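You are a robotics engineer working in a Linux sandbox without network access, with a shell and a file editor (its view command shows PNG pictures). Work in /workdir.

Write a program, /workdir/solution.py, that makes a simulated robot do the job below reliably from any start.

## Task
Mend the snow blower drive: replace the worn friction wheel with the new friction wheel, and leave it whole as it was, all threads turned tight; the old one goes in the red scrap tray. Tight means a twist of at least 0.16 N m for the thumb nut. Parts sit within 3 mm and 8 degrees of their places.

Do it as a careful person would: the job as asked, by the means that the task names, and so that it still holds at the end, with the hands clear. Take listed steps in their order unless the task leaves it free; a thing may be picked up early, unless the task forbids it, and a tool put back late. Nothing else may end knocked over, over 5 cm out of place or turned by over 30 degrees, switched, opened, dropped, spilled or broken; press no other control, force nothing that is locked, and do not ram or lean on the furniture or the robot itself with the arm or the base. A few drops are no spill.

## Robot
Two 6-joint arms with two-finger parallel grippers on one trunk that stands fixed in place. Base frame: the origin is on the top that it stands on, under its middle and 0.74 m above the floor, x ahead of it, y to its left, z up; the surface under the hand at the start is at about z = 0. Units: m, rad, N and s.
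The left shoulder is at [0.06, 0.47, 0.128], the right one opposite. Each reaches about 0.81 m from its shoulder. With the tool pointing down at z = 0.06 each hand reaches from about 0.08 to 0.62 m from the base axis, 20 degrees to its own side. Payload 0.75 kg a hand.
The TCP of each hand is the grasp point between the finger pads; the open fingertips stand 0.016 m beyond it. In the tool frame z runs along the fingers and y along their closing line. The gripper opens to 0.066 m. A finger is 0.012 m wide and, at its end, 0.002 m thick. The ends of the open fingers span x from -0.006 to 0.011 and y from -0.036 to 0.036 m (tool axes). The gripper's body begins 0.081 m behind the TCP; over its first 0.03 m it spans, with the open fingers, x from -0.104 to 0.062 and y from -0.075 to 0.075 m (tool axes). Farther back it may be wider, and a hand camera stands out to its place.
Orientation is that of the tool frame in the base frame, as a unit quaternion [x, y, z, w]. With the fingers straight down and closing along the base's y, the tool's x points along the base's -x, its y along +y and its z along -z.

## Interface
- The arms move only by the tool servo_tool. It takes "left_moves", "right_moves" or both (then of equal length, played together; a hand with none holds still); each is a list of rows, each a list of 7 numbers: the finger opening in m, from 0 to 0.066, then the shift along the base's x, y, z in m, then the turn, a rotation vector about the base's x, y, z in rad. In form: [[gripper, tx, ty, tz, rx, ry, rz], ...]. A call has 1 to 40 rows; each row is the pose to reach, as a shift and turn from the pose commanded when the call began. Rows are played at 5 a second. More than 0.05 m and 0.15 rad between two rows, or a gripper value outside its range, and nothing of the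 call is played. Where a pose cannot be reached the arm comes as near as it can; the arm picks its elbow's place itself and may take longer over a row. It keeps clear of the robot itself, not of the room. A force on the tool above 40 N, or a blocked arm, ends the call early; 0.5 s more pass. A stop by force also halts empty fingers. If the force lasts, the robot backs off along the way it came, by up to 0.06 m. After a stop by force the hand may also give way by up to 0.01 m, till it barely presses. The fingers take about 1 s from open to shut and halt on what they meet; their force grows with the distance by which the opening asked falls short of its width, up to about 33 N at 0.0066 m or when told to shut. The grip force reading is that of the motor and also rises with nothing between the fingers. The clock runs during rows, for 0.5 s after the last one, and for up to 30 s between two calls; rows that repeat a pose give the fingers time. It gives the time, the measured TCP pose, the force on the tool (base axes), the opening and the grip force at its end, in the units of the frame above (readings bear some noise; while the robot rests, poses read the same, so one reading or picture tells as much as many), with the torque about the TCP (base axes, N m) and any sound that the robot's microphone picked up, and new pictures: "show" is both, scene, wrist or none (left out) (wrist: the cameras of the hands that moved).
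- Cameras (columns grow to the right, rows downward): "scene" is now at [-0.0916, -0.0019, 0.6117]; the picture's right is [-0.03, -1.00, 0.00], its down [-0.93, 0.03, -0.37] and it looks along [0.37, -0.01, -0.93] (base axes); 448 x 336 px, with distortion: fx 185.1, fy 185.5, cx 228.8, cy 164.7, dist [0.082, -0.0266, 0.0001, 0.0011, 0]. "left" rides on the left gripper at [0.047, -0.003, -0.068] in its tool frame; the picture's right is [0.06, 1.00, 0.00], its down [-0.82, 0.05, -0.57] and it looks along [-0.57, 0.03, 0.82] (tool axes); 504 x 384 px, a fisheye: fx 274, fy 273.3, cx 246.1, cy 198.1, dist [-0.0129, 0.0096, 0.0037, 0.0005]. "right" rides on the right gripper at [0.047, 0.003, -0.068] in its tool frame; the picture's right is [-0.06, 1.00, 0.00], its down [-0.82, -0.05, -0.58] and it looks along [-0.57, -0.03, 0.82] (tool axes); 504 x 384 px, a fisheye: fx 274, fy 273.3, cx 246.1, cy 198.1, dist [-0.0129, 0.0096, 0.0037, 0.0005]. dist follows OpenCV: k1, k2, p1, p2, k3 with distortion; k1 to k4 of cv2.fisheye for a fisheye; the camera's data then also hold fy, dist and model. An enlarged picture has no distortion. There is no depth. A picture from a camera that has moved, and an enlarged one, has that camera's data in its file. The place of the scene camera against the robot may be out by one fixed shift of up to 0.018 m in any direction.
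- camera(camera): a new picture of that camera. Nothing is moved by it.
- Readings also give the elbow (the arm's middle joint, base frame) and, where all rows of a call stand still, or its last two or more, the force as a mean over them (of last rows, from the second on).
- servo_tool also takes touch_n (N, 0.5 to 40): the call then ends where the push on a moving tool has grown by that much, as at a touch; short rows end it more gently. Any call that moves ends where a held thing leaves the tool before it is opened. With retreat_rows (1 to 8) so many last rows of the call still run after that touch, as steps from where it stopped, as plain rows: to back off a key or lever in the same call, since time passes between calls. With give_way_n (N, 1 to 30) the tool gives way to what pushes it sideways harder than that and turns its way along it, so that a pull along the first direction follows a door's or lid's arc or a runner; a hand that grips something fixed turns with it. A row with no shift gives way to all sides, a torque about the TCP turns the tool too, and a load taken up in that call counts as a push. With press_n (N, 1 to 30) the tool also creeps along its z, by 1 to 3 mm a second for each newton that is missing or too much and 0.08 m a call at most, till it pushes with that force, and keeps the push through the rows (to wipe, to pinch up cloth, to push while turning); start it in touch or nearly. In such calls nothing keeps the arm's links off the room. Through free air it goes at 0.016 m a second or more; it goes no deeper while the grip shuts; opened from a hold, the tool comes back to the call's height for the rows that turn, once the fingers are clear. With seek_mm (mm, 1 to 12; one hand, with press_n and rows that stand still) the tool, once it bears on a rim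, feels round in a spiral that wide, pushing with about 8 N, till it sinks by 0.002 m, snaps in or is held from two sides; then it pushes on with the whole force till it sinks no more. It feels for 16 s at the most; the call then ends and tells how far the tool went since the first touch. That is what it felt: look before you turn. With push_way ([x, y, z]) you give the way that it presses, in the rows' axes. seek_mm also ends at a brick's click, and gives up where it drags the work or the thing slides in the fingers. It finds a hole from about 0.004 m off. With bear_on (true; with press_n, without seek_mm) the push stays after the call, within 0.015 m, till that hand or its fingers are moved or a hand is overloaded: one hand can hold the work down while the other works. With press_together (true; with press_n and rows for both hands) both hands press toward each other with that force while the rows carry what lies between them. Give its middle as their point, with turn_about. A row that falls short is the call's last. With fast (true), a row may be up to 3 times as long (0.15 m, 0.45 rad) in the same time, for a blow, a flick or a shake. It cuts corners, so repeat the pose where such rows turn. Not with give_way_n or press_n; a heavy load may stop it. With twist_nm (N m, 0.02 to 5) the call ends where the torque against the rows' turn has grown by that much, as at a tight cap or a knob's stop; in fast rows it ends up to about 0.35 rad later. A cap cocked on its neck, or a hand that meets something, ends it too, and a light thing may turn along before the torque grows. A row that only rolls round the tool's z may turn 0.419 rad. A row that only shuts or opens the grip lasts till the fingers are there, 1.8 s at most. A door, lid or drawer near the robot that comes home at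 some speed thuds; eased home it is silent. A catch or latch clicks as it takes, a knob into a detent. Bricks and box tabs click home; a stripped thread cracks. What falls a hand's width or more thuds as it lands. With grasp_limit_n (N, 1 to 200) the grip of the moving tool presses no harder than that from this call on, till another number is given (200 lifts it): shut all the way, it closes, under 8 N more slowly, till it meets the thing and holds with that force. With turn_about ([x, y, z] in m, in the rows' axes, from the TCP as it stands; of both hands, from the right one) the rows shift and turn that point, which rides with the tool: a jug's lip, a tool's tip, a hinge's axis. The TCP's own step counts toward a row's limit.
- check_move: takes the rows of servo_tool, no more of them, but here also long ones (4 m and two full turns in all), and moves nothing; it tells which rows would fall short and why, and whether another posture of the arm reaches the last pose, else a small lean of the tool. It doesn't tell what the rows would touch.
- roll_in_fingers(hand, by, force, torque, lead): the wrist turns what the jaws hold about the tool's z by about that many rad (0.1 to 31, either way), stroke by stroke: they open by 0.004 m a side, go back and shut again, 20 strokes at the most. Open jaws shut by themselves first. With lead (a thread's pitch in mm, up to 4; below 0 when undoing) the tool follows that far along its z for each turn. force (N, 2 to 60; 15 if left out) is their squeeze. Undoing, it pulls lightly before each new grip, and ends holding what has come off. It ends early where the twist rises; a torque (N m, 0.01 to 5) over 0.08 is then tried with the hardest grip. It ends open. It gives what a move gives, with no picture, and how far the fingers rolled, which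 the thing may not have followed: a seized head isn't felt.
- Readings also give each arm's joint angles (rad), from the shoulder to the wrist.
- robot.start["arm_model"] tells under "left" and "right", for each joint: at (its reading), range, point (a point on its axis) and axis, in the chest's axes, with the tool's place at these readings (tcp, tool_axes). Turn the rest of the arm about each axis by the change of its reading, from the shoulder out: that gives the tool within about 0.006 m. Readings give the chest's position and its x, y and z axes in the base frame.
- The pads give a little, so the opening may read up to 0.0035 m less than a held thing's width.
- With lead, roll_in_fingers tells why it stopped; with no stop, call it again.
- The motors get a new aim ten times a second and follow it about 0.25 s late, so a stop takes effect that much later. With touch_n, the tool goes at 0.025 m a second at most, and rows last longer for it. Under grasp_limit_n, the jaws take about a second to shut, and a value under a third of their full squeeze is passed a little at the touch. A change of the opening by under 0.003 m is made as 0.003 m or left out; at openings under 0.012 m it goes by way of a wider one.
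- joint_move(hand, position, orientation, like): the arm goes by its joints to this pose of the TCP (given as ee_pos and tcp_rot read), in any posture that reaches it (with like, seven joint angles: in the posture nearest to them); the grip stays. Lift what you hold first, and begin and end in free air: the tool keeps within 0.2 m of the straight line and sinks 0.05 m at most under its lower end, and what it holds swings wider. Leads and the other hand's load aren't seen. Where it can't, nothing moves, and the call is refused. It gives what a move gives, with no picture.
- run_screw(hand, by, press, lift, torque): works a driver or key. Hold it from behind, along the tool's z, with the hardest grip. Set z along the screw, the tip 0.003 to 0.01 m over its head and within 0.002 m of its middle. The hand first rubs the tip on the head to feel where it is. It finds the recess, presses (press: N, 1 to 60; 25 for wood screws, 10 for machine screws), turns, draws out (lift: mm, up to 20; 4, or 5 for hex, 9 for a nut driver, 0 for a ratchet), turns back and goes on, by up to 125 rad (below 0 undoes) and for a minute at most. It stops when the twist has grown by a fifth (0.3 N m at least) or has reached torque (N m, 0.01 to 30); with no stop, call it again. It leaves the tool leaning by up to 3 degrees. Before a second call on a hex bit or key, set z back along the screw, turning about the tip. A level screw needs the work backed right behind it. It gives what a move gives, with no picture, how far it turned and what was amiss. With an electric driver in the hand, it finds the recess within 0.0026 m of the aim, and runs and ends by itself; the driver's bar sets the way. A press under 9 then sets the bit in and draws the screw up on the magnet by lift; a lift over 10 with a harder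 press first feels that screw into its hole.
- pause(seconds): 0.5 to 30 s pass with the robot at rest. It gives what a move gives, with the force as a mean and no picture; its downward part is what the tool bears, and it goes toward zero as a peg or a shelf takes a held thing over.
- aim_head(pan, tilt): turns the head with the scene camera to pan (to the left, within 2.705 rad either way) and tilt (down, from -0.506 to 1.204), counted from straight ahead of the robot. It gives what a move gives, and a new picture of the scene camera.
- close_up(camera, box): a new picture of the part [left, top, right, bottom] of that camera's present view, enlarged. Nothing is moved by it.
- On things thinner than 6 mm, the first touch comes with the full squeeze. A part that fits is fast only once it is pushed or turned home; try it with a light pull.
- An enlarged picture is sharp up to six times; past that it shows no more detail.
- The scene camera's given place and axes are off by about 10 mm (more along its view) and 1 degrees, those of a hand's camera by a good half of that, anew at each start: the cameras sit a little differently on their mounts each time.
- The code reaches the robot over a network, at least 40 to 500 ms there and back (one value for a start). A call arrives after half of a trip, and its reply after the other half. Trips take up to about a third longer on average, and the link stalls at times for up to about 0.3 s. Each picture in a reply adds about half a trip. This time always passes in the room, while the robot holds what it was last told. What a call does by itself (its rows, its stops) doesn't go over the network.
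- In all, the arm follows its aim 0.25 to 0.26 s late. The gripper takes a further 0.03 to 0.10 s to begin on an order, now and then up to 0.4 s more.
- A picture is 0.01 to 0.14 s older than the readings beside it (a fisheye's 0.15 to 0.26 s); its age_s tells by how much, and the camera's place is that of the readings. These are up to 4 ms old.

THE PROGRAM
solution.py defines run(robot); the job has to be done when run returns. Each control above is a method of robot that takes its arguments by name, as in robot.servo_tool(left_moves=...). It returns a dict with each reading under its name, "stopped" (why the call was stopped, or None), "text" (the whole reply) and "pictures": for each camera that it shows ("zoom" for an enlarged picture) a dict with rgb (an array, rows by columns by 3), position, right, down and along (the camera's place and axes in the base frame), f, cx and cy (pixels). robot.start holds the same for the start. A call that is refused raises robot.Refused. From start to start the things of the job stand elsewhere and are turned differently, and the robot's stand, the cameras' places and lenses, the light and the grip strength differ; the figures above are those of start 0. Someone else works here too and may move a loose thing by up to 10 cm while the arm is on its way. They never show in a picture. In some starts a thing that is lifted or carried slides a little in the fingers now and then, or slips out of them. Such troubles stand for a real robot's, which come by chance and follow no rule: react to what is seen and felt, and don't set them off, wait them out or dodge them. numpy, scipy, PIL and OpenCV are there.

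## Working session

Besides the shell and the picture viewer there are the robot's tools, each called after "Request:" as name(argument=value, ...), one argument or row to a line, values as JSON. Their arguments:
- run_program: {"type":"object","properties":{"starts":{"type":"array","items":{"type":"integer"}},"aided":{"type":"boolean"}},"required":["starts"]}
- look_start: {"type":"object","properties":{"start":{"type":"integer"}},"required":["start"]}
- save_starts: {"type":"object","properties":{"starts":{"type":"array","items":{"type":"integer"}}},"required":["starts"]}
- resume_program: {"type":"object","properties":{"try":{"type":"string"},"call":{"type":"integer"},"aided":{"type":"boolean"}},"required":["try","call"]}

Start 0 reads:
time: 0.0
left_ee_pos: [0.3963, 0.4696, 0.2904]
left_tcp_rot: [0.004, 1.0, 0.001, -0.009]
left_wrist_force: [0.0, 0.0, -0.1]
left_torque: [0.05, 0.02, 0.01]
left_width: 0.0661
left_grasp_force: 0.1
left_joint angles: [0.002, -0.045, 0.0, 1.415, -0.002, 1.791, -0.005]
left_elbow: [0.1062, 0.4699, 0.4299]
right_ee_pos: [0.3049, -0.2866, 0.2963]
right_tcp_rot: [-0.001, 1.0, -0.006, -0.006]
right_wrist_force: [0.2, -0.3, 0.2]
right_torque: [0.07, -0.01, -0.01]
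right_width: 0.0661
right_grasp_force: 0.0
right_joint angles: [0.644, -0.143, 0.0, 1.503, -0.002, 1.798, 0.641]
right_elbow: [0.0731, -0.46, 0.4331]
chest position: [-0.0001, -0.0001, 0.128]
chest axes: [[1.0, -0.0004, 0.0], [0.0004, 1.0, 0.0], [0.0, 0.0, 1.0]]
head pan, tilt: [-0.028, 1.196]
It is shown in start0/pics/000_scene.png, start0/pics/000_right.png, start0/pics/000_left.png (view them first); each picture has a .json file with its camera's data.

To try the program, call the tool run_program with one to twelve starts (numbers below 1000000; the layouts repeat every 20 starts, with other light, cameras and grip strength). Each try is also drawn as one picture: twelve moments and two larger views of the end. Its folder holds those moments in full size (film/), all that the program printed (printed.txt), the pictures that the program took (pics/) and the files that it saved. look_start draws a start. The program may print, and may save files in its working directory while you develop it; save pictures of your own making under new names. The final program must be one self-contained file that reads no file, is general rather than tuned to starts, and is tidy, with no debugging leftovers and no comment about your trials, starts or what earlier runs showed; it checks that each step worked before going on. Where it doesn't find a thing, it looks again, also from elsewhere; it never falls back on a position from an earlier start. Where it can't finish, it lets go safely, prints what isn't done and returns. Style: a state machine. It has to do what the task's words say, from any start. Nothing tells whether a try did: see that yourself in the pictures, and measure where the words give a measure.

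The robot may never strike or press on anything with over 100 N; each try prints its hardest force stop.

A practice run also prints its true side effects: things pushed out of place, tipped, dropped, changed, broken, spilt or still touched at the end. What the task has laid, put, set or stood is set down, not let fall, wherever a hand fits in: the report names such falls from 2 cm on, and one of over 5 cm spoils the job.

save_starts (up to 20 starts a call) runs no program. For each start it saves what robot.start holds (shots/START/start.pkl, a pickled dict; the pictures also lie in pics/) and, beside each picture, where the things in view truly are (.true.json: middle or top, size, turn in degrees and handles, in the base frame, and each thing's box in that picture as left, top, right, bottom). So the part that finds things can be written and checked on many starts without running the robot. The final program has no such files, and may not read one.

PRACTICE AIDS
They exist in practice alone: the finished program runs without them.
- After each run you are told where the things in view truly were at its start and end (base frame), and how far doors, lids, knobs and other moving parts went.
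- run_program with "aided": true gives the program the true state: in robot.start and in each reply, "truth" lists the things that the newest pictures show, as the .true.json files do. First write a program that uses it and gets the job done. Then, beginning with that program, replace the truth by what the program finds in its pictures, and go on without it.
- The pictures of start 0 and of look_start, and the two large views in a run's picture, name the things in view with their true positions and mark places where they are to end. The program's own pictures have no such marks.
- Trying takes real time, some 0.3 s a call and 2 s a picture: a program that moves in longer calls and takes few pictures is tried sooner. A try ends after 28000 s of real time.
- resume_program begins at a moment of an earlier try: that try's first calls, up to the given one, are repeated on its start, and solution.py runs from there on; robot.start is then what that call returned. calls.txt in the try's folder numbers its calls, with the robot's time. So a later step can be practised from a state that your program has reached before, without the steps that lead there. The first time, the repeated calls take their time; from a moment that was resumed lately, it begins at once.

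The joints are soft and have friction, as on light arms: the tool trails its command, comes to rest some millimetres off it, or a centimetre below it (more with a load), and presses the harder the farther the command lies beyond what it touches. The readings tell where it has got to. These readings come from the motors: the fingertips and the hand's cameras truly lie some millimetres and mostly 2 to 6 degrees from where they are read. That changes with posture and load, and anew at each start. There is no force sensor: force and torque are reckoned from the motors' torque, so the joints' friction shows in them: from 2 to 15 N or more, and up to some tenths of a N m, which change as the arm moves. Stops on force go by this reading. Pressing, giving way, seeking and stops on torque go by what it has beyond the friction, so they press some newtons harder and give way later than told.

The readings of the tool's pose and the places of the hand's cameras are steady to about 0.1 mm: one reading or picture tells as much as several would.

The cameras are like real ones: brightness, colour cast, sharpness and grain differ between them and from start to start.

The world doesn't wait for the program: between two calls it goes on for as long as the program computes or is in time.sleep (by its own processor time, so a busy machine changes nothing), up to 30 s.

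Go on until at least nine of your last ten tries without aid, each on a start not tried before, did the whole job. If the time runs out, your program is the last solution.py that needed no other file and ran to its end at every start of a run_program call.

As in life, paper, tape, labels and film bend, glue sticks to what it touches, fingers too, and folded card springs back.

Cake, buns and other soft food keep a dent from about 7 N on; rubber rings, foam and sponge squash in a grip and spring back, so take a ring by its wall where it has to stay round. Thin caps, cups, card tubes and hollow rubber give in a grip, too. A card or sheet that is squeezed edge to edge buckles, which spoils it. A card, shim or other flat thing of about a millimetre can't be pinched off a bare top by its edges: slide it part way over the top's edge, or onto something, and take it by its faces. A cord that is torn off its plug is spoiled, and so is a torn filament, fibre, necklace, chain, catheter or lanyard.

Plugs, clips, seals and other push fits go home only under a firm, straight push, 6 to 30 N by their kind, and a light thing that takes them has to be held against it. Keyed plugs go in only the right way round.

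```bash
cd /workdir; ls -laR . | head -50; cat start0/pics/*.json; nproc; free -g; python3 -c "import cv2, scipy, numpy; print(cv2.__version__, scipy.__version__, numpy.__version__)"
```

```text
.:
total 16
drwxr-xr-x  4 agent agent 4096 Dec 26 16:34 .
drwxr-xr-x 22 root  root  4096 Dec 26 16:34 ..
drwxr-xr-x  2 agent agent 4096 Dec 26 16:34 pics
drwxr-xr-x  3 agent agent 4096 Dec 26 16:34 start0

./pics:
total 8
drwxr-xr-x 2 agent agent 4096 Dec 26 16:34 .
drwxr-xr-x 4 agent agent 4096 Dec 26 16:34 ..

./start0:
total 12
drwxr-xr-x 3 agent agent 4096 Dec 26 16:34 .
drwxr-xr-x 4 agent agent 4096 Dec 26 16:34 ..
drwxr-xr-x 2 agent agent 4096 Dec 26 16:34 pics

./start0/pics:
total 732
drwxr-xr-x 2 agent agent   4096 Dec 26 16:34 .
drwxr-xr-x 3 agent agent   4096 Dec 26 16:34 ..
-rw-r--r-- 1 agent agent    271 Jan  1  1970 000_left.json
-rw-r--r-- 1 agent agent 229040 Jan  1  1970 000_left.png
-rw-r--r-- 1 agent agent    276 Jan  1  1970 000_right.json
-rw-r--r-- 1 agent agent 245846 Jan  1  1970 000_right.png
-rw-r--r-- 1 agent agent    278 Jan  1  1970 000_scene.json
-rw-r--r-- 1 agent agent 246818 Jan  1  1970 000_scene.png
{"position": [0.3508, 0.4664, 0.3603], "right": [-0.0526, 0.9986, 0.003], "down": [0.8274, 0.0418, 0.5601], "along": [0.5592, 0.0319, -0.8284], "f": 274.0, "cx": 246.1, "cy": 198.1, "fy": 273.3, "dist": [-0.0129, 0.0096, 0.0037, 0.0005], "model": "fisheye", "age_s": 0.2}{"position": [0.2585, -0.2829, 0.3653], "right": [0.0587, 0.9982, -0.0125], "down": [0.8236, -0.0413, 0.5656], "along": [0.5642, -0.0435, -0.8246], "f": 274.0, "cx": 246.1, "cy": 198.1, "fy": 273.3, "dist": [-0.0129, 0.0096, 0.0037, 0.0005], "model": "fisheye", "age_s": 0.17}{"position": [-0.0916, -0.0019, 0.6117], "right": [-0.0288, -0.9996, 0.0], "down": [-0.9297, 0.0268, -0.3672],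 "along": [0.3671, -0.0106, -0.9301], "f": 185.1, "cx": 228.8, "cy": 164.7, "fy": 185.5, "dist": [0.082, -0.0266, 0.0001, 0.0011, 0], "model": "radial", "age_s": 0.049}2
               total        used        free      shared  buff/cache   available
Mem:               3           0           3           0           0           3
Swap:              0           0           0
4.12.0 1.16.1 2.3.5
```

View /workdir/start0/pics/000_scene.png

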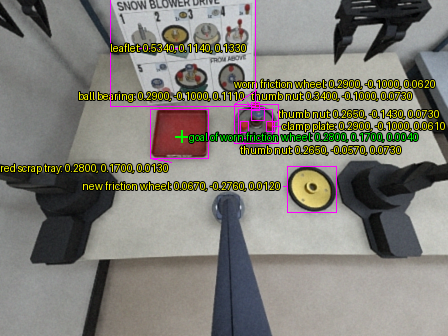

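View /workdir/start0/pics/000_right.png

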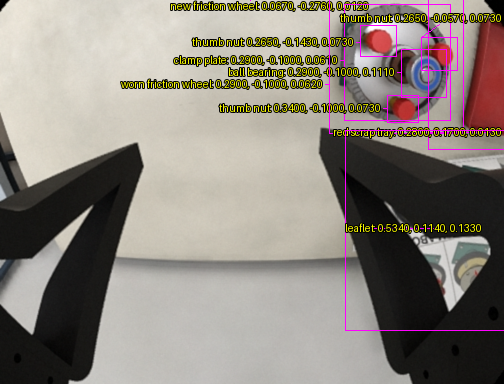

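View /workdir/start0/pics/000_left.png

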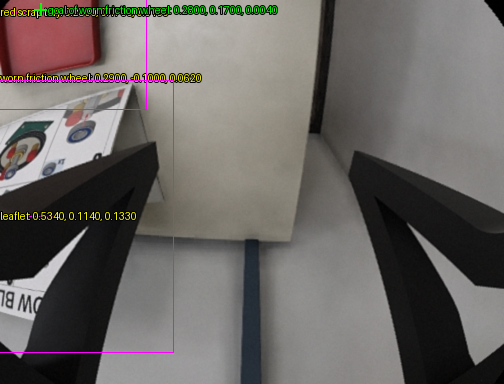

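Request:
save_starts(
  starts=[0,1,2,3,4,5,6,7,8,9,10,11,12,13,14,15,16,17,18,19],
)

```text
shots/0: start.pkl, pics/000_scene.true.json, pics/000_right.true.json, pics/000_left.true.json
shots/1: start.pkl, pics/000_scene.true.json, pics/000_right.true.json, pics/000_left.true.json
shots/2: start.pkl, pics/000_scene.true.json, pics/000_right.true.json, pics/000_left.true.json
shots/3: start.pkl, pics/000_scene.true.json, pics/000_right.true.json, pics/000_left.true.json
shots/4: start.pkl, pics/000_scene.true.json, pics/000_right.true.json, pics/000_left.true.json
shots/5: start.pkl, pics/000_scene.true.json, pics/000_right.true.json, pics/000_left.true.json
shots/6: start.pkl, pics/000_scene.true.json, pics/000_right.true.json, pics/000_left.true.json
shots/7: start.pkl, pics/000_scene.true.json, pics/000_right.true.json, pics/000_left.true.json
shots/8: start.pkl, pics/000_scene.true.json, pics/000_right.true.json, pics/000_left.true.json
shots/9: start.pkl, pics/000_scene.true.json, pics/000_right.true.json, pics/000_left.true.json
shots/10: start.pkl, pics/000_scene.true.json, pics/000_right.true.json, pics/000_left.true.json
shots/11: start.pkl, pics/000_scene.true.json, pics/000_right.true.json, pics/000_left.true.json
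shots/12: start.pkl, pics/000_scene.true.json, pics/000_right.true.json, pics/000_left.true.json
shots/13: start.pkl, pics/000_scene.true.json, pics/000_right.true.json, pics/000_left.true.json
shots/14: start.pkl, pics/000_scene.true.json, pics/000_right.true.json, pics/000_left.true.json
shots/15: start.pkl, pics/000_scene.true.json, pics/000_right.true.json, pics/000_left.true.json
shots/16: start.pkl, pics/000_scene.true.json, pics/000_right.true.json, pics/000_left.true.json
shots/17: start.pkl, pics/000_scene.true.json, pics/000_right.true.json, pics/000_left.true.json
shots/18: start.pkl, pics/000_scene.true.json, pics/000_right.true.json, pics/000_left.true.json
shots/19: start.pkl, pics/000_scene.true.json, pics/000_right.true.json, pics/000_left.true.json
```

Request:
look_start(
  start=1,
)

```text
time: 0.0
left_ee_pos: [0.3144, 0.1613, 0.2718]
left_tcp_rot: [0.003, 1.0, 0.008, -0.007]
left_wrist_force: [-0.4, -0.2, 0.8]
left_torque: [-0.02, 0.02, 0.01]
left_width: 0.0661
left_grasp_force: 0.1
left_joint angles: [0.881, 0.173, 0.0, 1.203, 0.002, 1.789, 0.874]
left_elbow: [0.13, 0.3849, 0.413]
right_ee_pos: [0.3068, -0.1751, 0.2721]
right_tcp_rot: [-0.003, 1.0, -0.008, -0.007]
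right_wrist_force: [0.3, 0.0, -0.4]
right_torque: [-0.01, 0.03, 0.02]
right_width: 0.0661
right_grasp_force: 0.1
right_joint angles: [0.874, 0.115, 0.0, 1.279, 0.0, 1.77, 0.867]
right_elbow: [0.1198, -0.3979, 0.419]
chest position: [-0.0, -0.0, 0.1281]
chest axes: [[1.0, -0.0004, 0.0], [0.0004, 1.0, 0.0], [0.0, 0.0, 1.0]]
head pan, tilt: [-0.005, 1.084]
pictures: runs/002_start1/pics/000_scene.png, runs/002_start1/pics/000_right.png, runs/002_start1/pics/000_left.png
```

```bash
cd /workdir; cat shots/0/pics/000_scene.true.json; echo; cat shots/1/pics/000_scene.true.json; echo; python3 -c "
import pickle, pprint
d=pickle.load(open('shots/0/start.pkl','rb'))
for k,v in d.items():
    if k=='pictures':
        for c,p in v.items():
            print(c,{a:(b if a!='rgb' else b.shape) for a,b in p.items()})
    else: print(k, v)
"
```

```text
{"time_s": 0.0, "things": [{"name": "new friction wheel", "centre": [0.067, -0.276, 0.012], "size": [0.151, 0.151, 0.024], "yaw": 172.0, "tilt": 0, "foot_top_z": [0.0, 0.024], "box": [287, 166, 336, 212]}, {"name": "clamp plate", "centre": [0.29, -0.1, 0.061], "size": [0.123, 0.123, 0.016], "yaw": -90.0, "tilt": 0, "foot_top_z": [0.053, 0.069], "box": [238, 109, 272, 138]}, {"name": "thumb nut", "centre": [0.34, -0.1, 0.073], "size": [0.027, 0.027, 0.033], "yaw": -90.0, "tilt": 0, "foot_top_z": [0.056, 0.089], "box": [251, 102, 259, 110]}, {"name": "thumb nut", "centre": [0.265, -0.057, 0.073], "size": [0.027, 0.027, 0.033], "yaw": -90.0, "tilt": 0, "foot_top_z": [0.056, 0.089], "box": [240, 121, 248, 132]}, {"name": "thumb nut", "centre": [0.265, -0.143, 0.073], "size": [0.027, 0.027, 0.033], "yaw": -90.0, "tilt": 0, "foot_top_z": [0.056, 0.089], "box": [266, 121, 274, 131]}, {"name": "ball bearing", "centre": [0.29, -0.1, 0.111], "size":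 [0.04, 0.04, 0.012], "yaw": -90.0, "tilt": 0, "foot_top_z": [0.105, 0.117], "box": [251, 107, 264, 120]}, {"name": "worn friction wheel", "centre": [0.29, -0.1, 0.062], "size": [0.151, 0.151, 0.024], "yaw": -90.0, "tilt": 0, "foot_top_z": [0.05, 0.074], "box": [234, 104, 278, 143]}, {"name": "scrap", "top": [0.28, 0.17, 0.004], "size": [0.184, 0.184], "yaw": -90.0}, {"name": "red scrap tray", "centre": [0.28, 0.17, 0.013], "size": [0.19, 0.19, 0.025], "yaw": -90.0, "tilt": 0, "foot_top_z": [0.0, 0.025], "box": [150, 109, 208, 158]}, {"name": "leaflet", "centre": [0.534, 0.114, 0.133], "size": [0.42, 0.193, 0.265], "yaw": -82.0, "tilt": 0, "foot_top_z": [0.0, 0.265], "box": [110, -10, 255, 106]}]}
{"time_s": 0.0, "things": [{"name": "new friction wheel", "centre": [0.189, -0.258, 0.012], "size": [0.151, 0.151, 0.024], "yaw": 61.0, "tilt": 0, "foot_top_z": [0.0, 0.024], "box": [275, 158, 317, 196]}, {"name": "clamp plate", "centre": [0.29, 0.0, 0.061], "size": [0.123, 0.123, 0.016], "yaw": -90.0, "tilt": 0, "foot_top_z": [0.053, 0.069], "box": [213, 134, 245, 160]}, {"name": "thumb nut", "centre": [0.34, 0.0, 0.073], "size": [0.027, 0.027, 0.033], "yaw": -90.0, "tilt": 0, "foot_top_z": [0.056, 0.089], "box": [225, 128, 232, 134]}, {"name": "thumb nut", "centre": [0.265, 0.043, 0.073], "size": [0.027, 0.027, 0.033], "yaw": -90.0, "tilt": 0, "foot_top_z": [0.056, 0.089], "box": [213, 144, 221, 154]}, {"name": "thumb nut", "centre": [0.265, -0.043, 0.073], "size": [0.027, 0.027, 0.033], "yaw": -90.0, "tilt": 0, "foot_top_z": [0.056, 0.089], "box": [237, 144, 244, 154]}, {"name": "ball bearing", "centre": [0.29, 0.0, 0.111], "size": [0.04, 0.04, 0.012], "yaw": -90.0, "tilt": 0, "foot_top_z": [0.105, 0.117], "box": [223, 133, 234, 143]}, {"name": "worn friction wheel", "centre":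 [0.29, 0.0, 0.062], "size": [0.151, 0.151, 0.024], "yaw": -90.0, "tilt": 0, "foot_top_z": [0.05, 0.074], "box": [209, 130, 248, 164]}, {"name": "scrap", "top": [0.28, 0.27, 0.004], "size": [0.184, 0.184], "yaw": -90.0}, {"name": "leaflet", "centre": [0.517, 0.139, 0.133], "size": [0.42, 0.193, 0.265], "yaw": -87.0, "tilt": 0, "foot_top_z": [0.0, 0.265], "box": [130, 42, 249, 130]}, {"name": "red scrap tray", "centre": [0.28, 0.27, 0.013], "size": [0.19, 0.19, 0.025], "yaw": -90.0, "tilt": 0, "foot_top_z": [0.0, 0.025], "box": [132, 133, 188, 176]}]}
stopped None
text time: 0.0
left_ee_pos: [0.3963, 0.4696, 0.2904]
left_tcp_rot: [0.004, 1.0, 0.001, -0.009]
left_wrist_force: [0.0, 0.0, -0.1]
left_torque: [0.05, 0.02, 0.01]
left_width: 0.0661
left_grasp_force: 0.1
left_joint angles: [0.002, -0.045, 0.0, 1.415, -0.002, 1.791, -0.005]
left_elbow: [0.1062, 0.4699, 0.4299]
right_ee_pos: [0.3049, -0.2866, 0.2963]
right_tcp_rot: [-0.001, 1.0, -0.006, -0.006]
right_wrist_force: [0.2, -0.3, 0.2]
right_torque: [0.07, -0.01, -0.01]
right_width: 0.0661
right_grasp_force: 0.0
right_joint angles: [0.644, -0.143, 0.0, 1.503, -0.002, 1.798, 0.641]
right_elbow: [0.0731, -0.46, 0.4331]
chest position: [-0.0001, -0.0001, 0.128]
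chest axes: [[1.0, -0.0004, 0.0], [0.0004, 1.0, 0.0], [0.0, 0.0, 1.0]]
head pan, tilt: [-0.028, 1.196]
time 0.0
left_ee_pos [0.3963, 0.4696, 0.2904]
left_tcp_rot [0.004, 1.0, 0.001, -0.009]
left_wrist_force [0.0, 0.0, -0.1]
left_torque [0.05, 0.02, 0.01]
left_width 0.0661
left_grasp_force 0.1
left_joint angles [0.002, -0.045, 0.0, 1.415, -0.002, 1.791, -0.005]
left_elbow [0.1062, 0.4699, 0.4299]
right_ee_pos [0.3049, -0.2866, 0.2963]
right_tcp_rot [-0.001, 1.0, -0.006, -0.006]
right_wrist_force [0.2, -0.3, 0.2]
right_torque [0.07, -0.01, -0.01]
right_width 0.0661
right_grasp_force 0.0
right_joint angles [0.644, -0.143, 0.0, 1.503, -0.002, 1.798, 0.641]
right_elbow [0.0731, -0.46, 0.4331]
chest position [-0.0001, -0.0001, 0.128]
chest axes [[1.0, -0.0004, 0.0], [0.0004, 1.0, 0.0], [0.0, 0.0, 1.0]]
head pan, tilt [-0.028, 1.196]
scene {'position': array([-0.0916, -0.0019,  0.6117]), 'right': array([-0.0288, -0.9996,  0.    ]), 'down': array([-0.9297,  0.0268, -0.3672]), 'along': array([ 0.3671, -0.0106, -0.9301]), 'f': 185.1, 'cx': 228.8, 'cy': 164.7, 'fy': 185.5, 'dist': array([ 0.082 , -0.0266,  0.0001,  0.0011,  0.    ]), 'model': 'radial', 'age_s': 0.049, 'rgb': (336, 448, 3)}
right {'position': array([ 0.2585, -0.2829,  0.3653]), 'right': array([ 0.0587,  0.9982, -0.0125]), 'down': array([ 0.8236, -0.0413,  0.5656]), 'along': array([ 0.5642, -0.0435, -0.8246]), 'f': 274.0, 'cx': 246.1, 'cy': 198.1, 'fy': 273.3, 'dist': array([-0.0129,  0.0096,  0.0037,  0.0005]), 'model': 'fisheye', 'age_s': 0.17, 'rgb': (384, 504, 3)}
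left {'position': array([0.3508, 0.4664, 0.3603]), 'right': array([-0.0526,  0.9986,  0.003 ]), 'down': array([0.8274, 0.0418, 0.5601]), 'along': array([ 0.5592,  0.0319, -0.8284]), 'f': 274.0, 'cx': 246.1, 'cy': 198.1, 'fy': 273.3, 'dist': array([-0.0129,  0.0096,  0.0037,  0.0005]), 'model': 'fisheye', 'age_s': 0.2, 'rgb': (384, 504, 3)}
arm_model {'left': {'at': [0.00244, -0.04503, 0.0, 1.41564, -0.00227, 1.79001, -0.00489], 'range': [[-3.05433, 3.05433], [-1.81514, 1.22173], [0.0, 0.0], [0.03491, 3.10669], [-3.05433, 3.05433], [-1.8326, 2.19911], [-3.05433, 3.05433]], 'point': [[0.06, 0.47, -0.048], [0.06, 0.47, 0.0], [0.06, 0.47, 0.0], [0.106, 0.4699, 0.3024], [0.302, 0.4694, 0.3422], [0.4, 0.4692, 0.3621], [0.398, 0.4694, 0.2574]], 'axis': [[0.0, 0.0, -1.0], [0.0024, 1.0, 0.0], [0.0, 0.0, 0.0], [0.0024, 1.0, 0.0], [-0.98, 0.0024, -0.1989], [0.002, 1.0, 0.0022], [0.019, -0.0023, 0.9998]], 'slides': [False, False, False, False, False, False, False], 'tcp': [0.3963, 0.4696, 0.1624], 'tool_axes': [[-0.9998, 0.0061, 0.0182], [0.0061, 1.0, 0.0021], [-0.0182, 0.0023, -0.9998]]}, 'right': {'at': [0.64385, -0.14259, 0.0, 1.50343, -0.00175, 1.79804, 0.64054], 'range': [[-3.05433, 3.05433], [-1.81514, 1.22173], [0.0, 0.0], [0.03491, 3.10669], [-3.05433, 3.05433], [-1.8326, 2.19911], [-3.05433, 3.05433]], 'point': [[0.06, -0.47, -0.048], [0.06, -0.47, 0.0], [0.06, -0.47, 0.0], [0.073, -0.4602, 0.3055], [0.2295, -0.3428, 0.3471], [0.3077, -0.2841, 0.368], [0.3063, -0.2853, 0.2633]], 'axis': [[0.0, 0.0, 1.0], [-0.6003, 0.7997, 0.0], [0.0, 0.0, 0.0], [-0.6003, 0.7997, 0.0], [0.7822, 0.5872, 0.2085], [-0.6001, 0.8, -0.0017], [-0.0128, -0.0117, -0.9999]], 'slides': [False, False, False, False, False, False, False], 'tcp': [0.3052, -0.2864, 0.1683], 'tool_axes': [[-0.9999, -0.0022,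 0.012], [-0.0024, 0.9999, -0.0117], [-0.012, -0.0117, -0.9999]]}}
```

View /workdir/runs/002_start1/pics/000_scene.png

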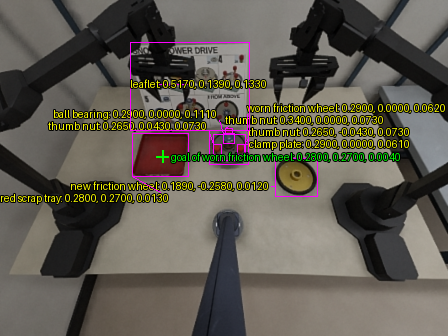

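```bash
cd /workdir; cat > tab.py <<'E'
import json,pickle,numpy as np,cv2
ims=[]
for s in range(20):
    t=json.load(open(f'shots/{s}/pics/000_scene.true.json'))['things']
    d=pickle.load(open(f'shots/{s}/start.pkl','rb'))
    print(s, 'L',d['left_ee_pos'],'R',d['right_ee_pos'],d['head pan, tilt'], d['pictures']['scene']['position'], d['pictures']['scene']['f'], d['pictures']['right']['f'])
    for x in t:
        if x['name'] in('scrap',): continue
        print('    ',x['name'],x.get('centre'),x['size'],x['yaw'])
    ims.append(d['pictures']['scene']['rgb'])
m=np.vstack([np.hstack(ims[i*4:i*4+4]) for i in range(5)])
cv2.imwrite('pics/all.png',m[...,::-1])
E
python3 tab.py
```

```text
0 L [0.3963, 0.4696, 0.2904] R [0.3049, -0.2866, 0.2963] [-0.028, 1.196] [-0.0916 -0.0019  0.6117] 185.1 274.0
     new friction wheel [0.067, -0.276, 0.012] [0.151, 0.151, 0.024] 172.0
     clamp plate [0.29, -0.1, 0.061] [0.123, 0.123, 0.016] -90.0
     thumb nut [0.34, -0.1, 0.073] [0.027, 0.027, 0.033] -90.0
     thumb nut [0.265, -0.057, 0.073] [0.027, 0.027, 0.033] -90.0
     thumb nut [0.265, -0.143, 0.073] [0.027, 0.027, 0.033] -90.0
     ball bearing [0.29, -0.1, 0.111] [0.04, 0.04, 0.012] -90.0
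     worn friction wheel [0.29, -0.1, 0.062] [0.151, 0.151, 0.024] -90.0
     red scrap tray [0.28, 0.17, 0.013] [0.19, 0.19, 0.025] -90.0
     leaflet [0.534, 0.114, 0.133] [0.42, 0.193, 0.265] -82.0
1 L [0.3144, 0.1613, 0.2718] R [0.3068, -0.1751, 0.2721] [-0.005, 1.084] [-8.030e-02 -4.000e-04  6.199e-01] 178.3 274.0
     new friction wheel [0.189, -0.258, 0.012] [0.151, 0.151, 0.024] 61.0
     clamp plate [0.29, 0.0, 0.061] [0.123, 0.123, 0.016] -90.0
     thumb nut [0.34, 0.0, 0.073] [0.027, 0.027, 0.033] -90.0
     thumb nut [0.265, 0.043, 0.073] [0.027, 0.027, 0.033] -90.0
     thumb nut [0.265, -0.043, 0.073] [0.027, 0.027, 0.033] -90.0
     ball bearing [0.29, 0.0, 0.111] [0.04, 0.04, 0.012] -90.0
     worn friction wheel [0.29, 0.0, 0.062] [0.151, 0.151, 0.024] -90.0
     leaflet [0.517, 0.139, 0.133] [0.42, 0.193, 0.265] -87.0
     red scrap tray [0.28, 0.27, 0.013] [0.19, 0.19, 0.025] -90.0
2 L [0.2825, 0.0574, 0.2711] R [0.2984, -0.1895, 0.2729] [0.009, 0.927] [-0.0662  0.0008  0.6335] 194.5 274.0
     new friction wheel [0.423, -0.23, 0.012] [0.151, 0.151, 0.024] -14.0
     clamp plate [0.29, -0.05, 0.061] [0.123, 0.123, 0.016] -90.0
     thumb nut [0.34, -0.05, 0.073] [0.027, 0.027, 0.033] -90.0
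     thumb nut [0.265, -0.007, 0.073] [0.027, 0.027, 0.033] -90.0
     thumb nut [0.265, -0.093, 0.073] [0.027, 0.027, 0.033] -90.0
     ball bearing [0.29, -0.05, 0.111] [0.04, 0.04, 0.012] -90.0
     worn friction wheel [0.29, -0.05, 0.062] [0.151, 0.151, 0.024] -90.0
     leaflet [0.522, 0.105, 0.133] [0.42, 0.193, 0.265] -82.0
     red scrap tray [0.28, 0.22, 0.013] [0.19, 0.19, 0.025] -90.0
3 L [0.3967, 0.4685, 0.2994] R [0.301, -0.1864, 0.3059] [-0.035, 1.168] [-0.0888 -0.0024  0.6135] 185.7 274.0
     new friction wheel [0.183, -0.149, 0.012] [0.151, 0.151, 0.024] -76.0
     clamp plate [0.34, -0.1, 0.061] [0.123, 0.123, 0.016] -90.0
     thumb nut [0.39, -0.1, 0.073] [0.027, 0.027, 0.033] -90.0
     thumb nut [0.315, -0.057, 0.073] [0.027, 0.027, 0.033] -90.0
     thumb nut [0.315, -0.143, 0.073] [0.027, 0.027, 0.033] -90.0
     ball bearing [0.34, -0.1, 0.111] [0.04, 0.04, 0.012] -90.0
     worn friction wheel [0.34, -0.1, 0.062] [0.151, 0.151, 0.024] -90.0
     red scrap tray [0.33, 0.17, 0.013] [0.19, 0.19, 0.025] -90.0
     leaflet [0.554, 0.122, 0.133] [0.42, 0.193, 0.265] -94.0
4 L [0.3176, 0.1552, 0.272] R [0.3168, -0.1555, 0.272] [-0.131, 1.124] [-0.0849 -0.0099  0.6167] 208.5 274.0
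     new friction wheel [0.192, -0.284, 0.012] [0.151, 0.151, 0.024] -155.0
     clamp plate [0.24, 0.0, 0.061] [0.123, 0.123, 0.016] -90.0
     thumb nut [0.29, 0.0, 0.073] [0.027, 0.027, 0.033] -90.0
     thumb nut [0.215, 0.043, 0.073] [0.027, 0.027, 0.033] -90.0
     thumb nut [0.215, -0.043, 0.073] [0.027, 0.027, 0.033] -90.0
     ball bearing [0.24, 0.0, 0.111] [0.04, 0.04, 0.012] -90.0
     worn friction wheel [0.24, 0.0, 0.062] [0.151, 0.151, 0.024] -90.0
     leaflet [0.463, 0.149, 0.133] [0.42, 0.193, 0.265] -88.0
     red scrap tray [0.23, 0.27, 0.013] [0.19, 0.19, 0.025] -90.0
5 L [0.2862, 0.2093, 0.3176] R [0.2831, -0.051, 0.2709] [0.117, 1.154] [-0.0878  0.0086  0.6146] 230.4 274.0
     new friction wheel [0.147, -0.174, 0.012] [0.151, 0.151, 0.024] -158.0
     clamp plate [0.29, 0.05, 0.061] [0.123, 0.123, 0.016] -90.0
     thumb nut [0.34, 0.05, 0.073] [0.027, 0.027, 0.033] -90.0
     thumb nut [0.265, 0.093, 0.073] [0.027, 0.027, 0.033] -90.0
     thumb nut [0.265, 0.007, 0.073] [0.027, 0.027, 0.033] -90.0
     ball bearing [0.29, 0.05, 0.111] [0.04, 0.04, 0.012] -90.0
     worn friction wheel [0.29, 0.05, 0.062] [0.151, 0.151, 0.024] -90.0
     red scrap tray [0.28, 0.32, 0.013] [0.19, 0.19, 0.025] -90.0
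     leaflet [0.552, 0.269, 0.133] [0.42, 0.193, 0.265] -89.0
6 L [0.2584, 0.1312, 0.309] R [0.3282, -0.1277, 0.2718] [0.042, 1.11] [-0.083   0.0032  0.6179] 172.4 274.0
     new friction wheel [0.193, -0.207, 0.012] [0.151, 0.151, 0.024] -52.0
     clamp plate [0.24, 0.0, 0.061] [0.123, 0.123, 0.016] -90.0
     thumb nut [0.29, 0.0, 0.073] [0.027, 0.027, 0.033] -90.0
     thumb nut [0.215, 0.043, 0.073] [0.027, 0.027, 0.033] -90.0
     thumb nut [0.215, -0.043, 0.073] [0.027, 0.027, 0.033] -90.0
     ball bearing [0.24, 0.0, 0.111] [0.04, 0.04, 0.012] -90.0
     worn friction wheel [0.24, 0.0, 0.062] [0.151, 0.151, 0.024] -90.0
     leaflet [0.483, 0.251, 0.133] [0.42, 0.193, 0.265] -86.0
     red scrap tray [0.23, 0.27, 0.013] [0.19, 0.19, 0.025] -90.0
7 L [0.3326, 0.1194, 0.2716] R [0.3136, -0.1626, 0.2724] [-0.124, 1.051] [-0.0778 -0.0102  0.6226] 197.1 274.0
     new friction wheel [0.236, -0.288, 0.012] [0.151, 0.151, 0.024] 33.0
     clamp plate [0.29, 0.0, 0.061] [0.123, 0.123, 0.016] -90.0
     thumb nut [0.34, 0.0, 0.073] [0.027, 0.027, 0.033] -90.0
     thumb nut [0.265, 0.043, 0.073] [0.027, 0.027, 0.033] -90.0
     thumb nut [0.265, -0.043, 0.073] [0.027, 0.027, 0.033] -90.0
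     ball bearing [0.29, 0.0, 0.111] [0.04, 0.04, 0.012] -90.0
     worn friction wheel [0.29, 0.0, 0.062] [0.151, 0.151, 0.024] -90.0
     leaflet [0.507, 0.214, 0.133] [0.42, 0.193, 0.265] -86.0
     red scrap tray [0.28, 0.27, 0.013] [0.19, 0.19, 0.025] -90.0
8 L [0.277, 0.0819, 0.272] R [0.285, -0.2105, 0.2978] [-0.162, 1.124] [-0.0853 -0.0122  0.6168] 177.5 274.0
     new friction wheel [0.335, -0.183, 0.012] [0.151, 0.151, 0.024] -32.0
     clamp plate [0.19, -0.05, 0.061] [0.123, 0.123, 0.016] -90.0
     thumb nut [0.24, -0.05, 0.073] [0.027, 0.027, 0.033] -90.0
     thumb nut [0.165, -0.007, 0.073] [0.027, 0.027, 0.033] -90.0
     thumb nut [0.165, -0.093, 0.073] [0.027, 0.027, 0.033] -90.0
     ball bearing [0.19, -0.05, 0.111] [0.04, 0.04, 0.012] -90.0
     worn friction wheel [0.19, -0.05, 0.062] [0.151, 0.151, 0.024] -90.0
     leaflet [0.425, 0.247, 0.133] [0.42, 0.193, 0.265] -81.0
     red scrap tray [0.18, 0.22, 0.013] [0.19, 0.19, 0.025] -90.0
9 L [0.3019, 0.1849, 0.2728] R [0.3275, -0.1306, 0.2721] [-0.016, 1.068] [-0.0788 -0.0013  0.6212] 175.6 274.0
     new friction wheel [0.207, -0.291, 0.012] [0.151, 0.151, 0.024] -125.0
     clamp plate [0.29, 0.05, 0.061] [0.123, 0.123, 0.016] -90.0
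     thumb nut [0.34, 0.05, 0.073] [0.027, 0.027, 0.033] -90.0
     thumb nut [0.265, 0.093, 0.073] [0.027, 0.027, 0.033] -90.0
     thumb nut [0.265, 0.007, 0.073] [0.027, 0.027, 0.033] -90.0
     ball bearing [0.29, 0.05, 0.111] [0.04, 0.04, 0.012] -90.0
     worn friction wheel [0.29, 0.05, 0.062] [0.151, 0.151, 0.024] -90.0
     red scrap tray [0.28, 0.32, 0.013] [0.19, 0.19, 0.025] -90.0
     leaflet [0.54, 0.29, 0.133] [0.42, 0.193, 0.265] -89.0
10 L [0.3176, 0.1565, 0.2726] R [0.3328, -0.1169, 0.2716] [0.0, 1.159] [-0.0878 -0.      0.6143] 182.9 274.0
     new friction wheel [0.088, -0.245, 0.012] [0.151, 0.151, 0.024] 174.0
     clamp plate [0.24, 0.0, 0.061] [0.123, 0.123, 0.016] -90.0
     thumb nut [0.29, 0.0, 0.073] [0.027, 0.027, 0.033] -90.0
     thumb nut [0.215, 0.043, 0.073] [0.027, 0.027, 0.033] -90.0
     thumb nut [0.215, -0.043, 0.073] [0.027, 0.027, 0.033] -90.0
     ball bearing [0.24, 0.0, 0.111] [0.04, 0.04, 0.012] -90.0
     worn friction wheel [0.24, 0.0, 0.062] [0.151, 0.151, 0.024] -90.0
     leaflet [0.478, 0.259, 0.133] [0.42, 0.193, 0.265] -87.0
     red scrap tray [0.23, 0.27, 0.013] [0.19, 0.19, 0.025] -90.0
11 L [0.2774, 0.0823, 0.2719] R [0.325, -0.1368, 0.272] [-0.072, 1.077] [-0.0798 -0.0057  0.6205] 193.2 274.0
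     new friction wheel [0.218, -0.355, 0.012] [0.151, 0.151, 0.024] -75.0
     clamp plate [0.24, 0.0, 0.061] [0.123, 0.123, 0.016] -90.0
     thumb nut [0.29, 0.0, 0.073] [0.027, 0.027, 0.033] -90.0
     thumb nut [0.215, 0.043, 0.073] [0.027, 0.027, 0.033] -90.0
     thumb nut [0.215, -0.043, 0.073] [0.027, 0.027, 0.033] -90.0
     ball bearing [0.24, 0.0, 0.111] [0.04, 0.04, 0.012] -90.0
     worn friction wheel [0.24, 0.0, 0.062] [0.151, 0.151, 0.024] -90.0
     red scrap tray [0.23, 0.27, 0.013] [0.19, 0.19, 0.025] -90.0
     leaflet [0.503, 0.316, 0.133] [0.42, 0.193, 0.265] -89.0
12 L [0.2804, 0.0704, 0.2716] R [0.3026, -0.1831, 0.273] [-0.052, 1.033] [-0.0756 -0.0044  0.6241] 188.2 274.0
     new friction wheel [0.222, -0.208, 0.012] [0.151, 0.151, 0.024] 115.0
     clamp plate [0.34, -0.05, 0.061] [0.123, 0.123, 0.016] -90.0
     thumb nut [0.39, -0.05, 0.073] [0.027, 0.027, 0.033] -90.0
     thumb nut [0.315, -0.007, 0.073] [0.027, 0.027, 0.033] -90.0
     thumb nut [0.315, -0.093, 0.073] [0.027, 0.027, 0.033] -90.0
     ball bearing [0.34, -0.05, 0.111] [0.04, 0.04, 0.012] -90.0
     worn friction wheel [0.34, -0.05, 0.062] [0.151, 0.151, 0.024] -90.0
     red scrap tray [0.33, 0.22, 0.013] [0.19, 0.19, 0.025] -90.0
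     leaflet [0.585, 0.123, 0.133] [0.42, 0.193, 0.265] -97.0
13 L [0.3104, 0.1705, 0.273] R [0.3315, -0.1197, 0.2712] [0.108, 1.066] [-0.0791  0.0089  0.6213] 212.5 274.0
     new friction wheel [0.235, -0.223, 0.012] [0.151, 0.151, 0.024] -36.0
     clamp plate [0.29, 0.05, 0.061] [0.123, 0.123, 0.016] -90.0
     thumb nut [0.34, 0.05, 0.073] [0.027, 0.027, 0.033] -90.0
     thumb nut [0.265, 0.093, 0.073] [0.027, 0.027, 0.033] -90.0
     thumb nut [0.265, 0.007, 0.073] [0.027, 0.027, 0.033] -90.0
     ball bearing [0.29, 0.05, 0.111] [0.04, 0.04, 0.012] -90.0
     worn friction wheel [0.29, 0.05, 0.062] [0.151, 0.151, 0.024] -90.0
     red scrap tray [0.28, 0.32, 0.013] [0.19, 0.19, 0.025] -90.0
     leaflet [0.532, 0.342, 0.133] [0.42, 0.193, 0.265] -80.0
14 L [0.2864, 0.0388, 0.2709] R [0.2872, -0.207, 0.2961] [-0.18, 1.037] [-0.0771 -0.015   0.6238] 223.7 274.0
     new friction wheel [0.279, -0.272, 0.012] [0.151, 0.151, 0.024] -32.0
     clamp plate [0.29, -0.05, 0.061] [0.123, 0.123, 0.016] -90.0
     thumb nut [0.34, -0.05, 0.073] [0.027, 0.027, 0.033] -90.0
     thumb nut [0.265, -0.007, 0.073] [0.027, 0.027, 0.033] -90.0
     thumb nut [0.265, -0.093, 0.073] [0.027, 0.027, 0.033] -90.0
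     ball bearing [0.29, -0.05, 0.111] [0.04, 0.04, 0.012] -90.0
     worn friction wheel [0.29, -0.05, 0.062] [0.151, 0.151, 0.024] -90.0
     leaflet [0.524, 0.121, 0.133] [0.42, 0.193, 0.265] -93.0
     red scrap tray [0.28, 0.22, 0.013] [0.19, 0.19, 0.025] -90.0
15 L [0.3135, 0.165, 0.2726] R [0.2819, -0.0569, 0.2708] [-0.044, 1.101] [-0.082  -0.0033  0.6186] 181.7 274.0
     new friction wheel [0.137, -0.295, 0.012] [0.151, 0.151, 0.024] -136.0
     clamp plate [0.29, 0.05, 0.061] [0.123, 0.123, 0.016] -90.0
     thumb nut [0.34, 0.05, 0.073] [0.027, 0.027, 0.033] -90.0
     thumb nut [0.265, 0.093, 0.073] [0.027, 0.027, 0.033] -90.0
     thumb nut [0.265, 0.007, 0.073] [0.027, 0.027, 0.033] -90.0
     ball bearing [0.29, 0.05, 0.111] [0.04, 0.04, 0.012] -90.0
     worn friction wheel [0.29, 0.05, 0.062] [0.151, 0.151, 0.024] -90.0
     red scrap tray [0.28, 0.32, 0.013] [0.19, 0.19, 0.025] -90.0
     leaflet [0.511, 0.388, 0.133] [0.42, 0.193, 0.265] -93.0
16 L [0.3003, 0.4693, 0.3238] R [0.272, -0.2272, 0.3319] [0.031, 1.201] [-0.0922  0.0022  0.6113] 213.6 274.0
     new friction wheel [0.101, -0.247, 0.012] [0.151, 0.151, 0.024] -57.0
     clamp plate [0.19, -0.05, 0.061] [0.123, 0.123, 0.016] -90.0
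     thumb nut [0.24, -0.05, 0.073] [0.027, 0.027, 0.033] -90.0
     thumb nut [0.165, -0.007, 0.073] [0.027, 0.027, 0.033] -90.0
     thumb nut [0.165, -0.093, 0.073] [0.027, 0.027, 0.033] -90.0
     ball bearing [0.19, -0.05, 0.111] [0.04, 0.04, 0.012] -90.0
     worn friction wheel [0.19, -0.05, 0.062] [0.151, 0.151, 0.024] -90.0
     leaflet [0.428, 0.287, 0.133] [0.42, 0.193, 0.265] -83.0
     red scrap tray [0.18, 0.22, 0.013] [0.19, 0.19, 0.025] -90.0
17 L [0.2809, 0.0637, 0.2718] R [0.3133, -0.2785, 0.3107] [0.162, 1.025] [-0.0758  0.0138  0.6247] 170.1 274.0
     new friction wheel [0.209, -0.265, 0.012] [0.151, 0.151, 0.024] 104.0
     clamp plate [0.19, -0.05, 0.061] [0.123, 0.123, 0.016] -90.0
     thumb nut [0.24, -0.05, 0.073] [0.027, 0.027, 0.033] -90.0
     thumb nut [0.165, -0.007, 0.073] [0.027, 0.027, 0.033] -90.0
     thumb nut [0.165, -0.093, 0.073] [0.027, 0.027, 0.033] -90.0
     ball bearing [0.19, -0.05, 0.111] [0.04, 0.04, 0.012] -90.0
     worn friction wheel [0.19, -0.05, 0.062] [0.151, 0.151, 0.024] -90.0
     leaflet [0.391, 0.236, 0.133] [0.42, 0.193, 0.265] -91.0
     red scrap tray [0.18, 0.22, 0.013] [0.19, 0.19, 0.025] -90.0
18 L [0.3279, 0.1328, 0.2719] R [0.3269, -0.1311, 0.2719] [-0.162, 1.147] [-0.0876 -0.0118  0.6151] 206.7 274.0
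     new friction wheel [0.092, -0.259, 0.012] [0.151, 0.151, 0.024] 146.0
     clamp plate [0.24, 0.0, 0.061] [0.123, 0.123, 0.016] -90.0
     thumb nut [0.29, 0.0, 0.073] [0.027, 0.027, 0.033] -90.0
     thumb nut [0.215, 0.043, 0.073] [0.027, 0.027, 0.033] -90.0
     thumb nut [0.215, -0.043, 0.073] [0.027, 0.027, 0.033] -90.0
     ball bearing [0.24, 0.0, 0.111] [0.04, 0.04, 0.012] -90.0
     worn friction wheel [0.24, 0.0, 0.062] [0.151, 0.151, 0.024] -90.0
     leaflet [0.481, 0.314, 0.133] [0.42, 0.193, 0.265] -88.0
     red scrap tray [0.23, 0.27, 0.013] [0.19, 0.19, 0.025] -90.0
19 L [0.3961, 0.4688, 0.2663] R [0.3397, -0.3298, 0.2735] [-0.169, 1.134] [-0.0864 -0.0126  0.616 ] 209.4 274.0
     new friction wheel [0.095, -0.174, 0.012] [0.151, 0.151, 0.024] -64.0
     clamp plate [0.24, -0.1, 0.061] [0.123, 0.123, 0.016] -90.0
     thumb nut [0.29, -0.1, 0.073] [0.027, 0.027, 0.033] -90.0
     thumb nut [0.215, -0.057, 0.073] [0.027, 0.027, 0.033] -90.0
     thumb nut [0.215, -0.143, 0.073] [0.027, 0.027, 0.033] -90.0
     ball bearing [0.24, -0.1, 0.111] [0.04, 0.04, 0.012] -90.0
     worn friction wheel [0.24, -0.1, 0.062] [0.151, 0.151, 0.024] -90.0
     leaflet [0.496, 0.142, 0.133] [0.42, 0.193, 0.265] -90.0
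     red scrap tray [0.23, 0.17, 0.013] [0.19, 0.19, 0.025] -90.0
```

View /workdir/pics/all.png

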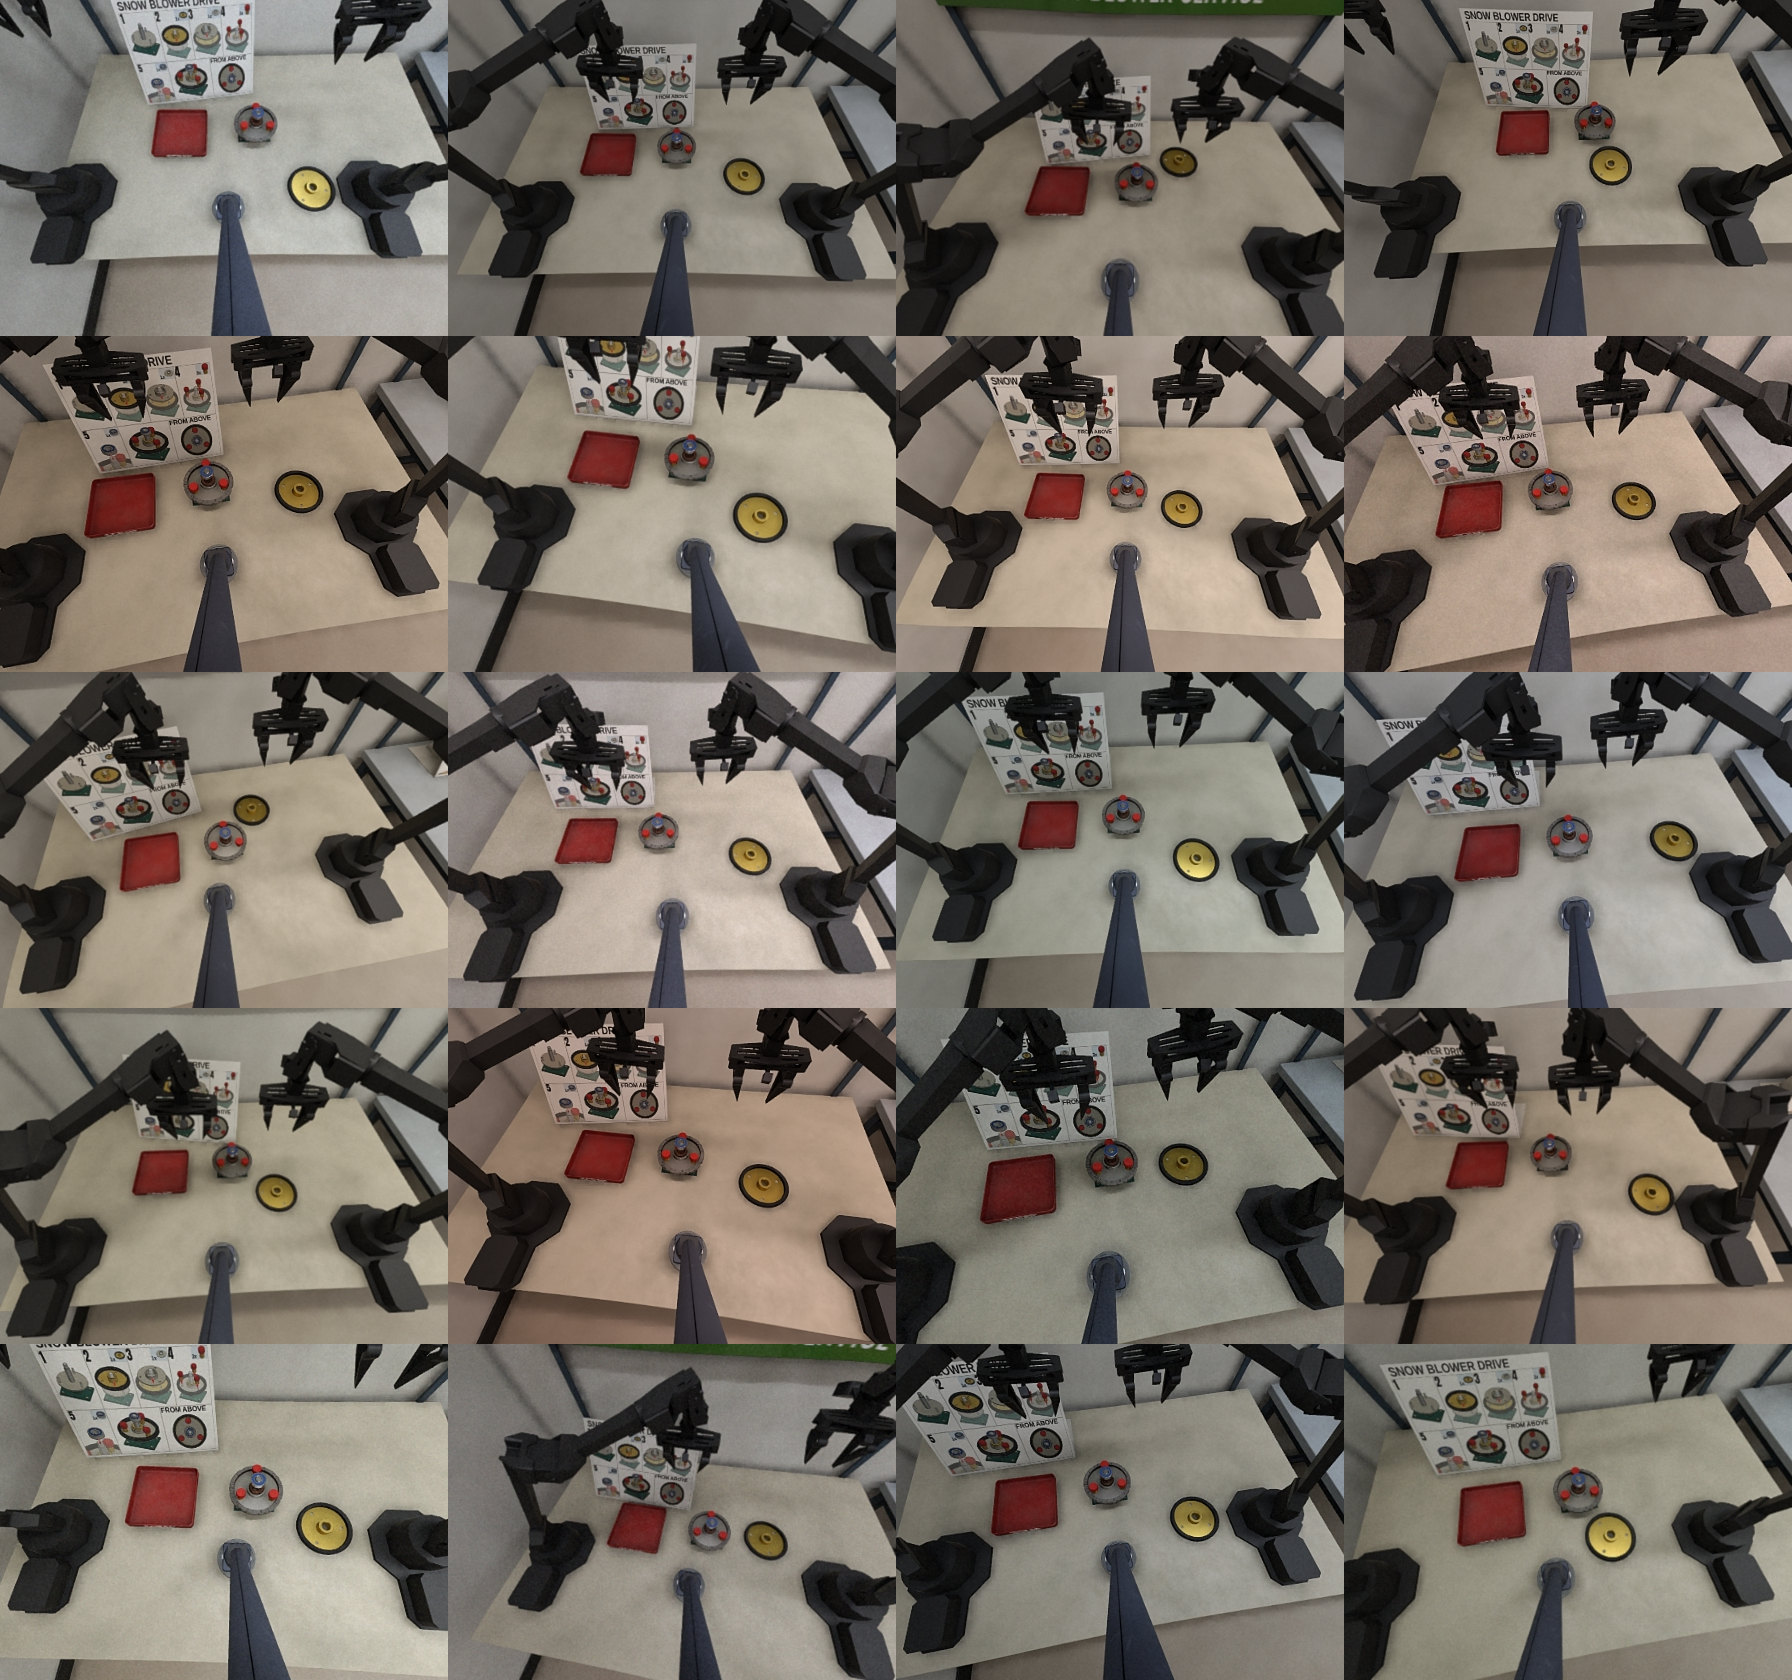

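```bash
cd /workdir; cat > solution.py <<'E'
import numpy as np, cv2, os
def run(robot):
    print(os.getcwd(), os.listdir('.'))
    print([m for m in dir(robot) if not m.startswith('_')])
    r=robot.aim_head(pan=0.15,tilt=0.8)
    print(r['text'])
    for box in ([140,60,330,200],[150,70,240,140],[225,70,315,140],[150,125,240,195],[225,125,315,195]):
        r=robot.close_up(camera='scene',box=box)
        print(r['text'])
        print({k:(v if k!='rgb' else v.shape) for k,v in r['pictures']['zoom'].items()})
    r=robot.aim_head(pan=-0.2,tilt=1.1)
    r=robot.close_up(camera='scene',box=[190,90,280,160])
    r=robot.close_up(camera='scene',box=[200,150,290,220])
    r=robot.close_up(camera='right',box=[330,0,490,120])
    print({k:(v if k!='rgb' else v.shape) for k,v in r['pictures']['zoom'].items()})
E
```

```text
(no output)
```

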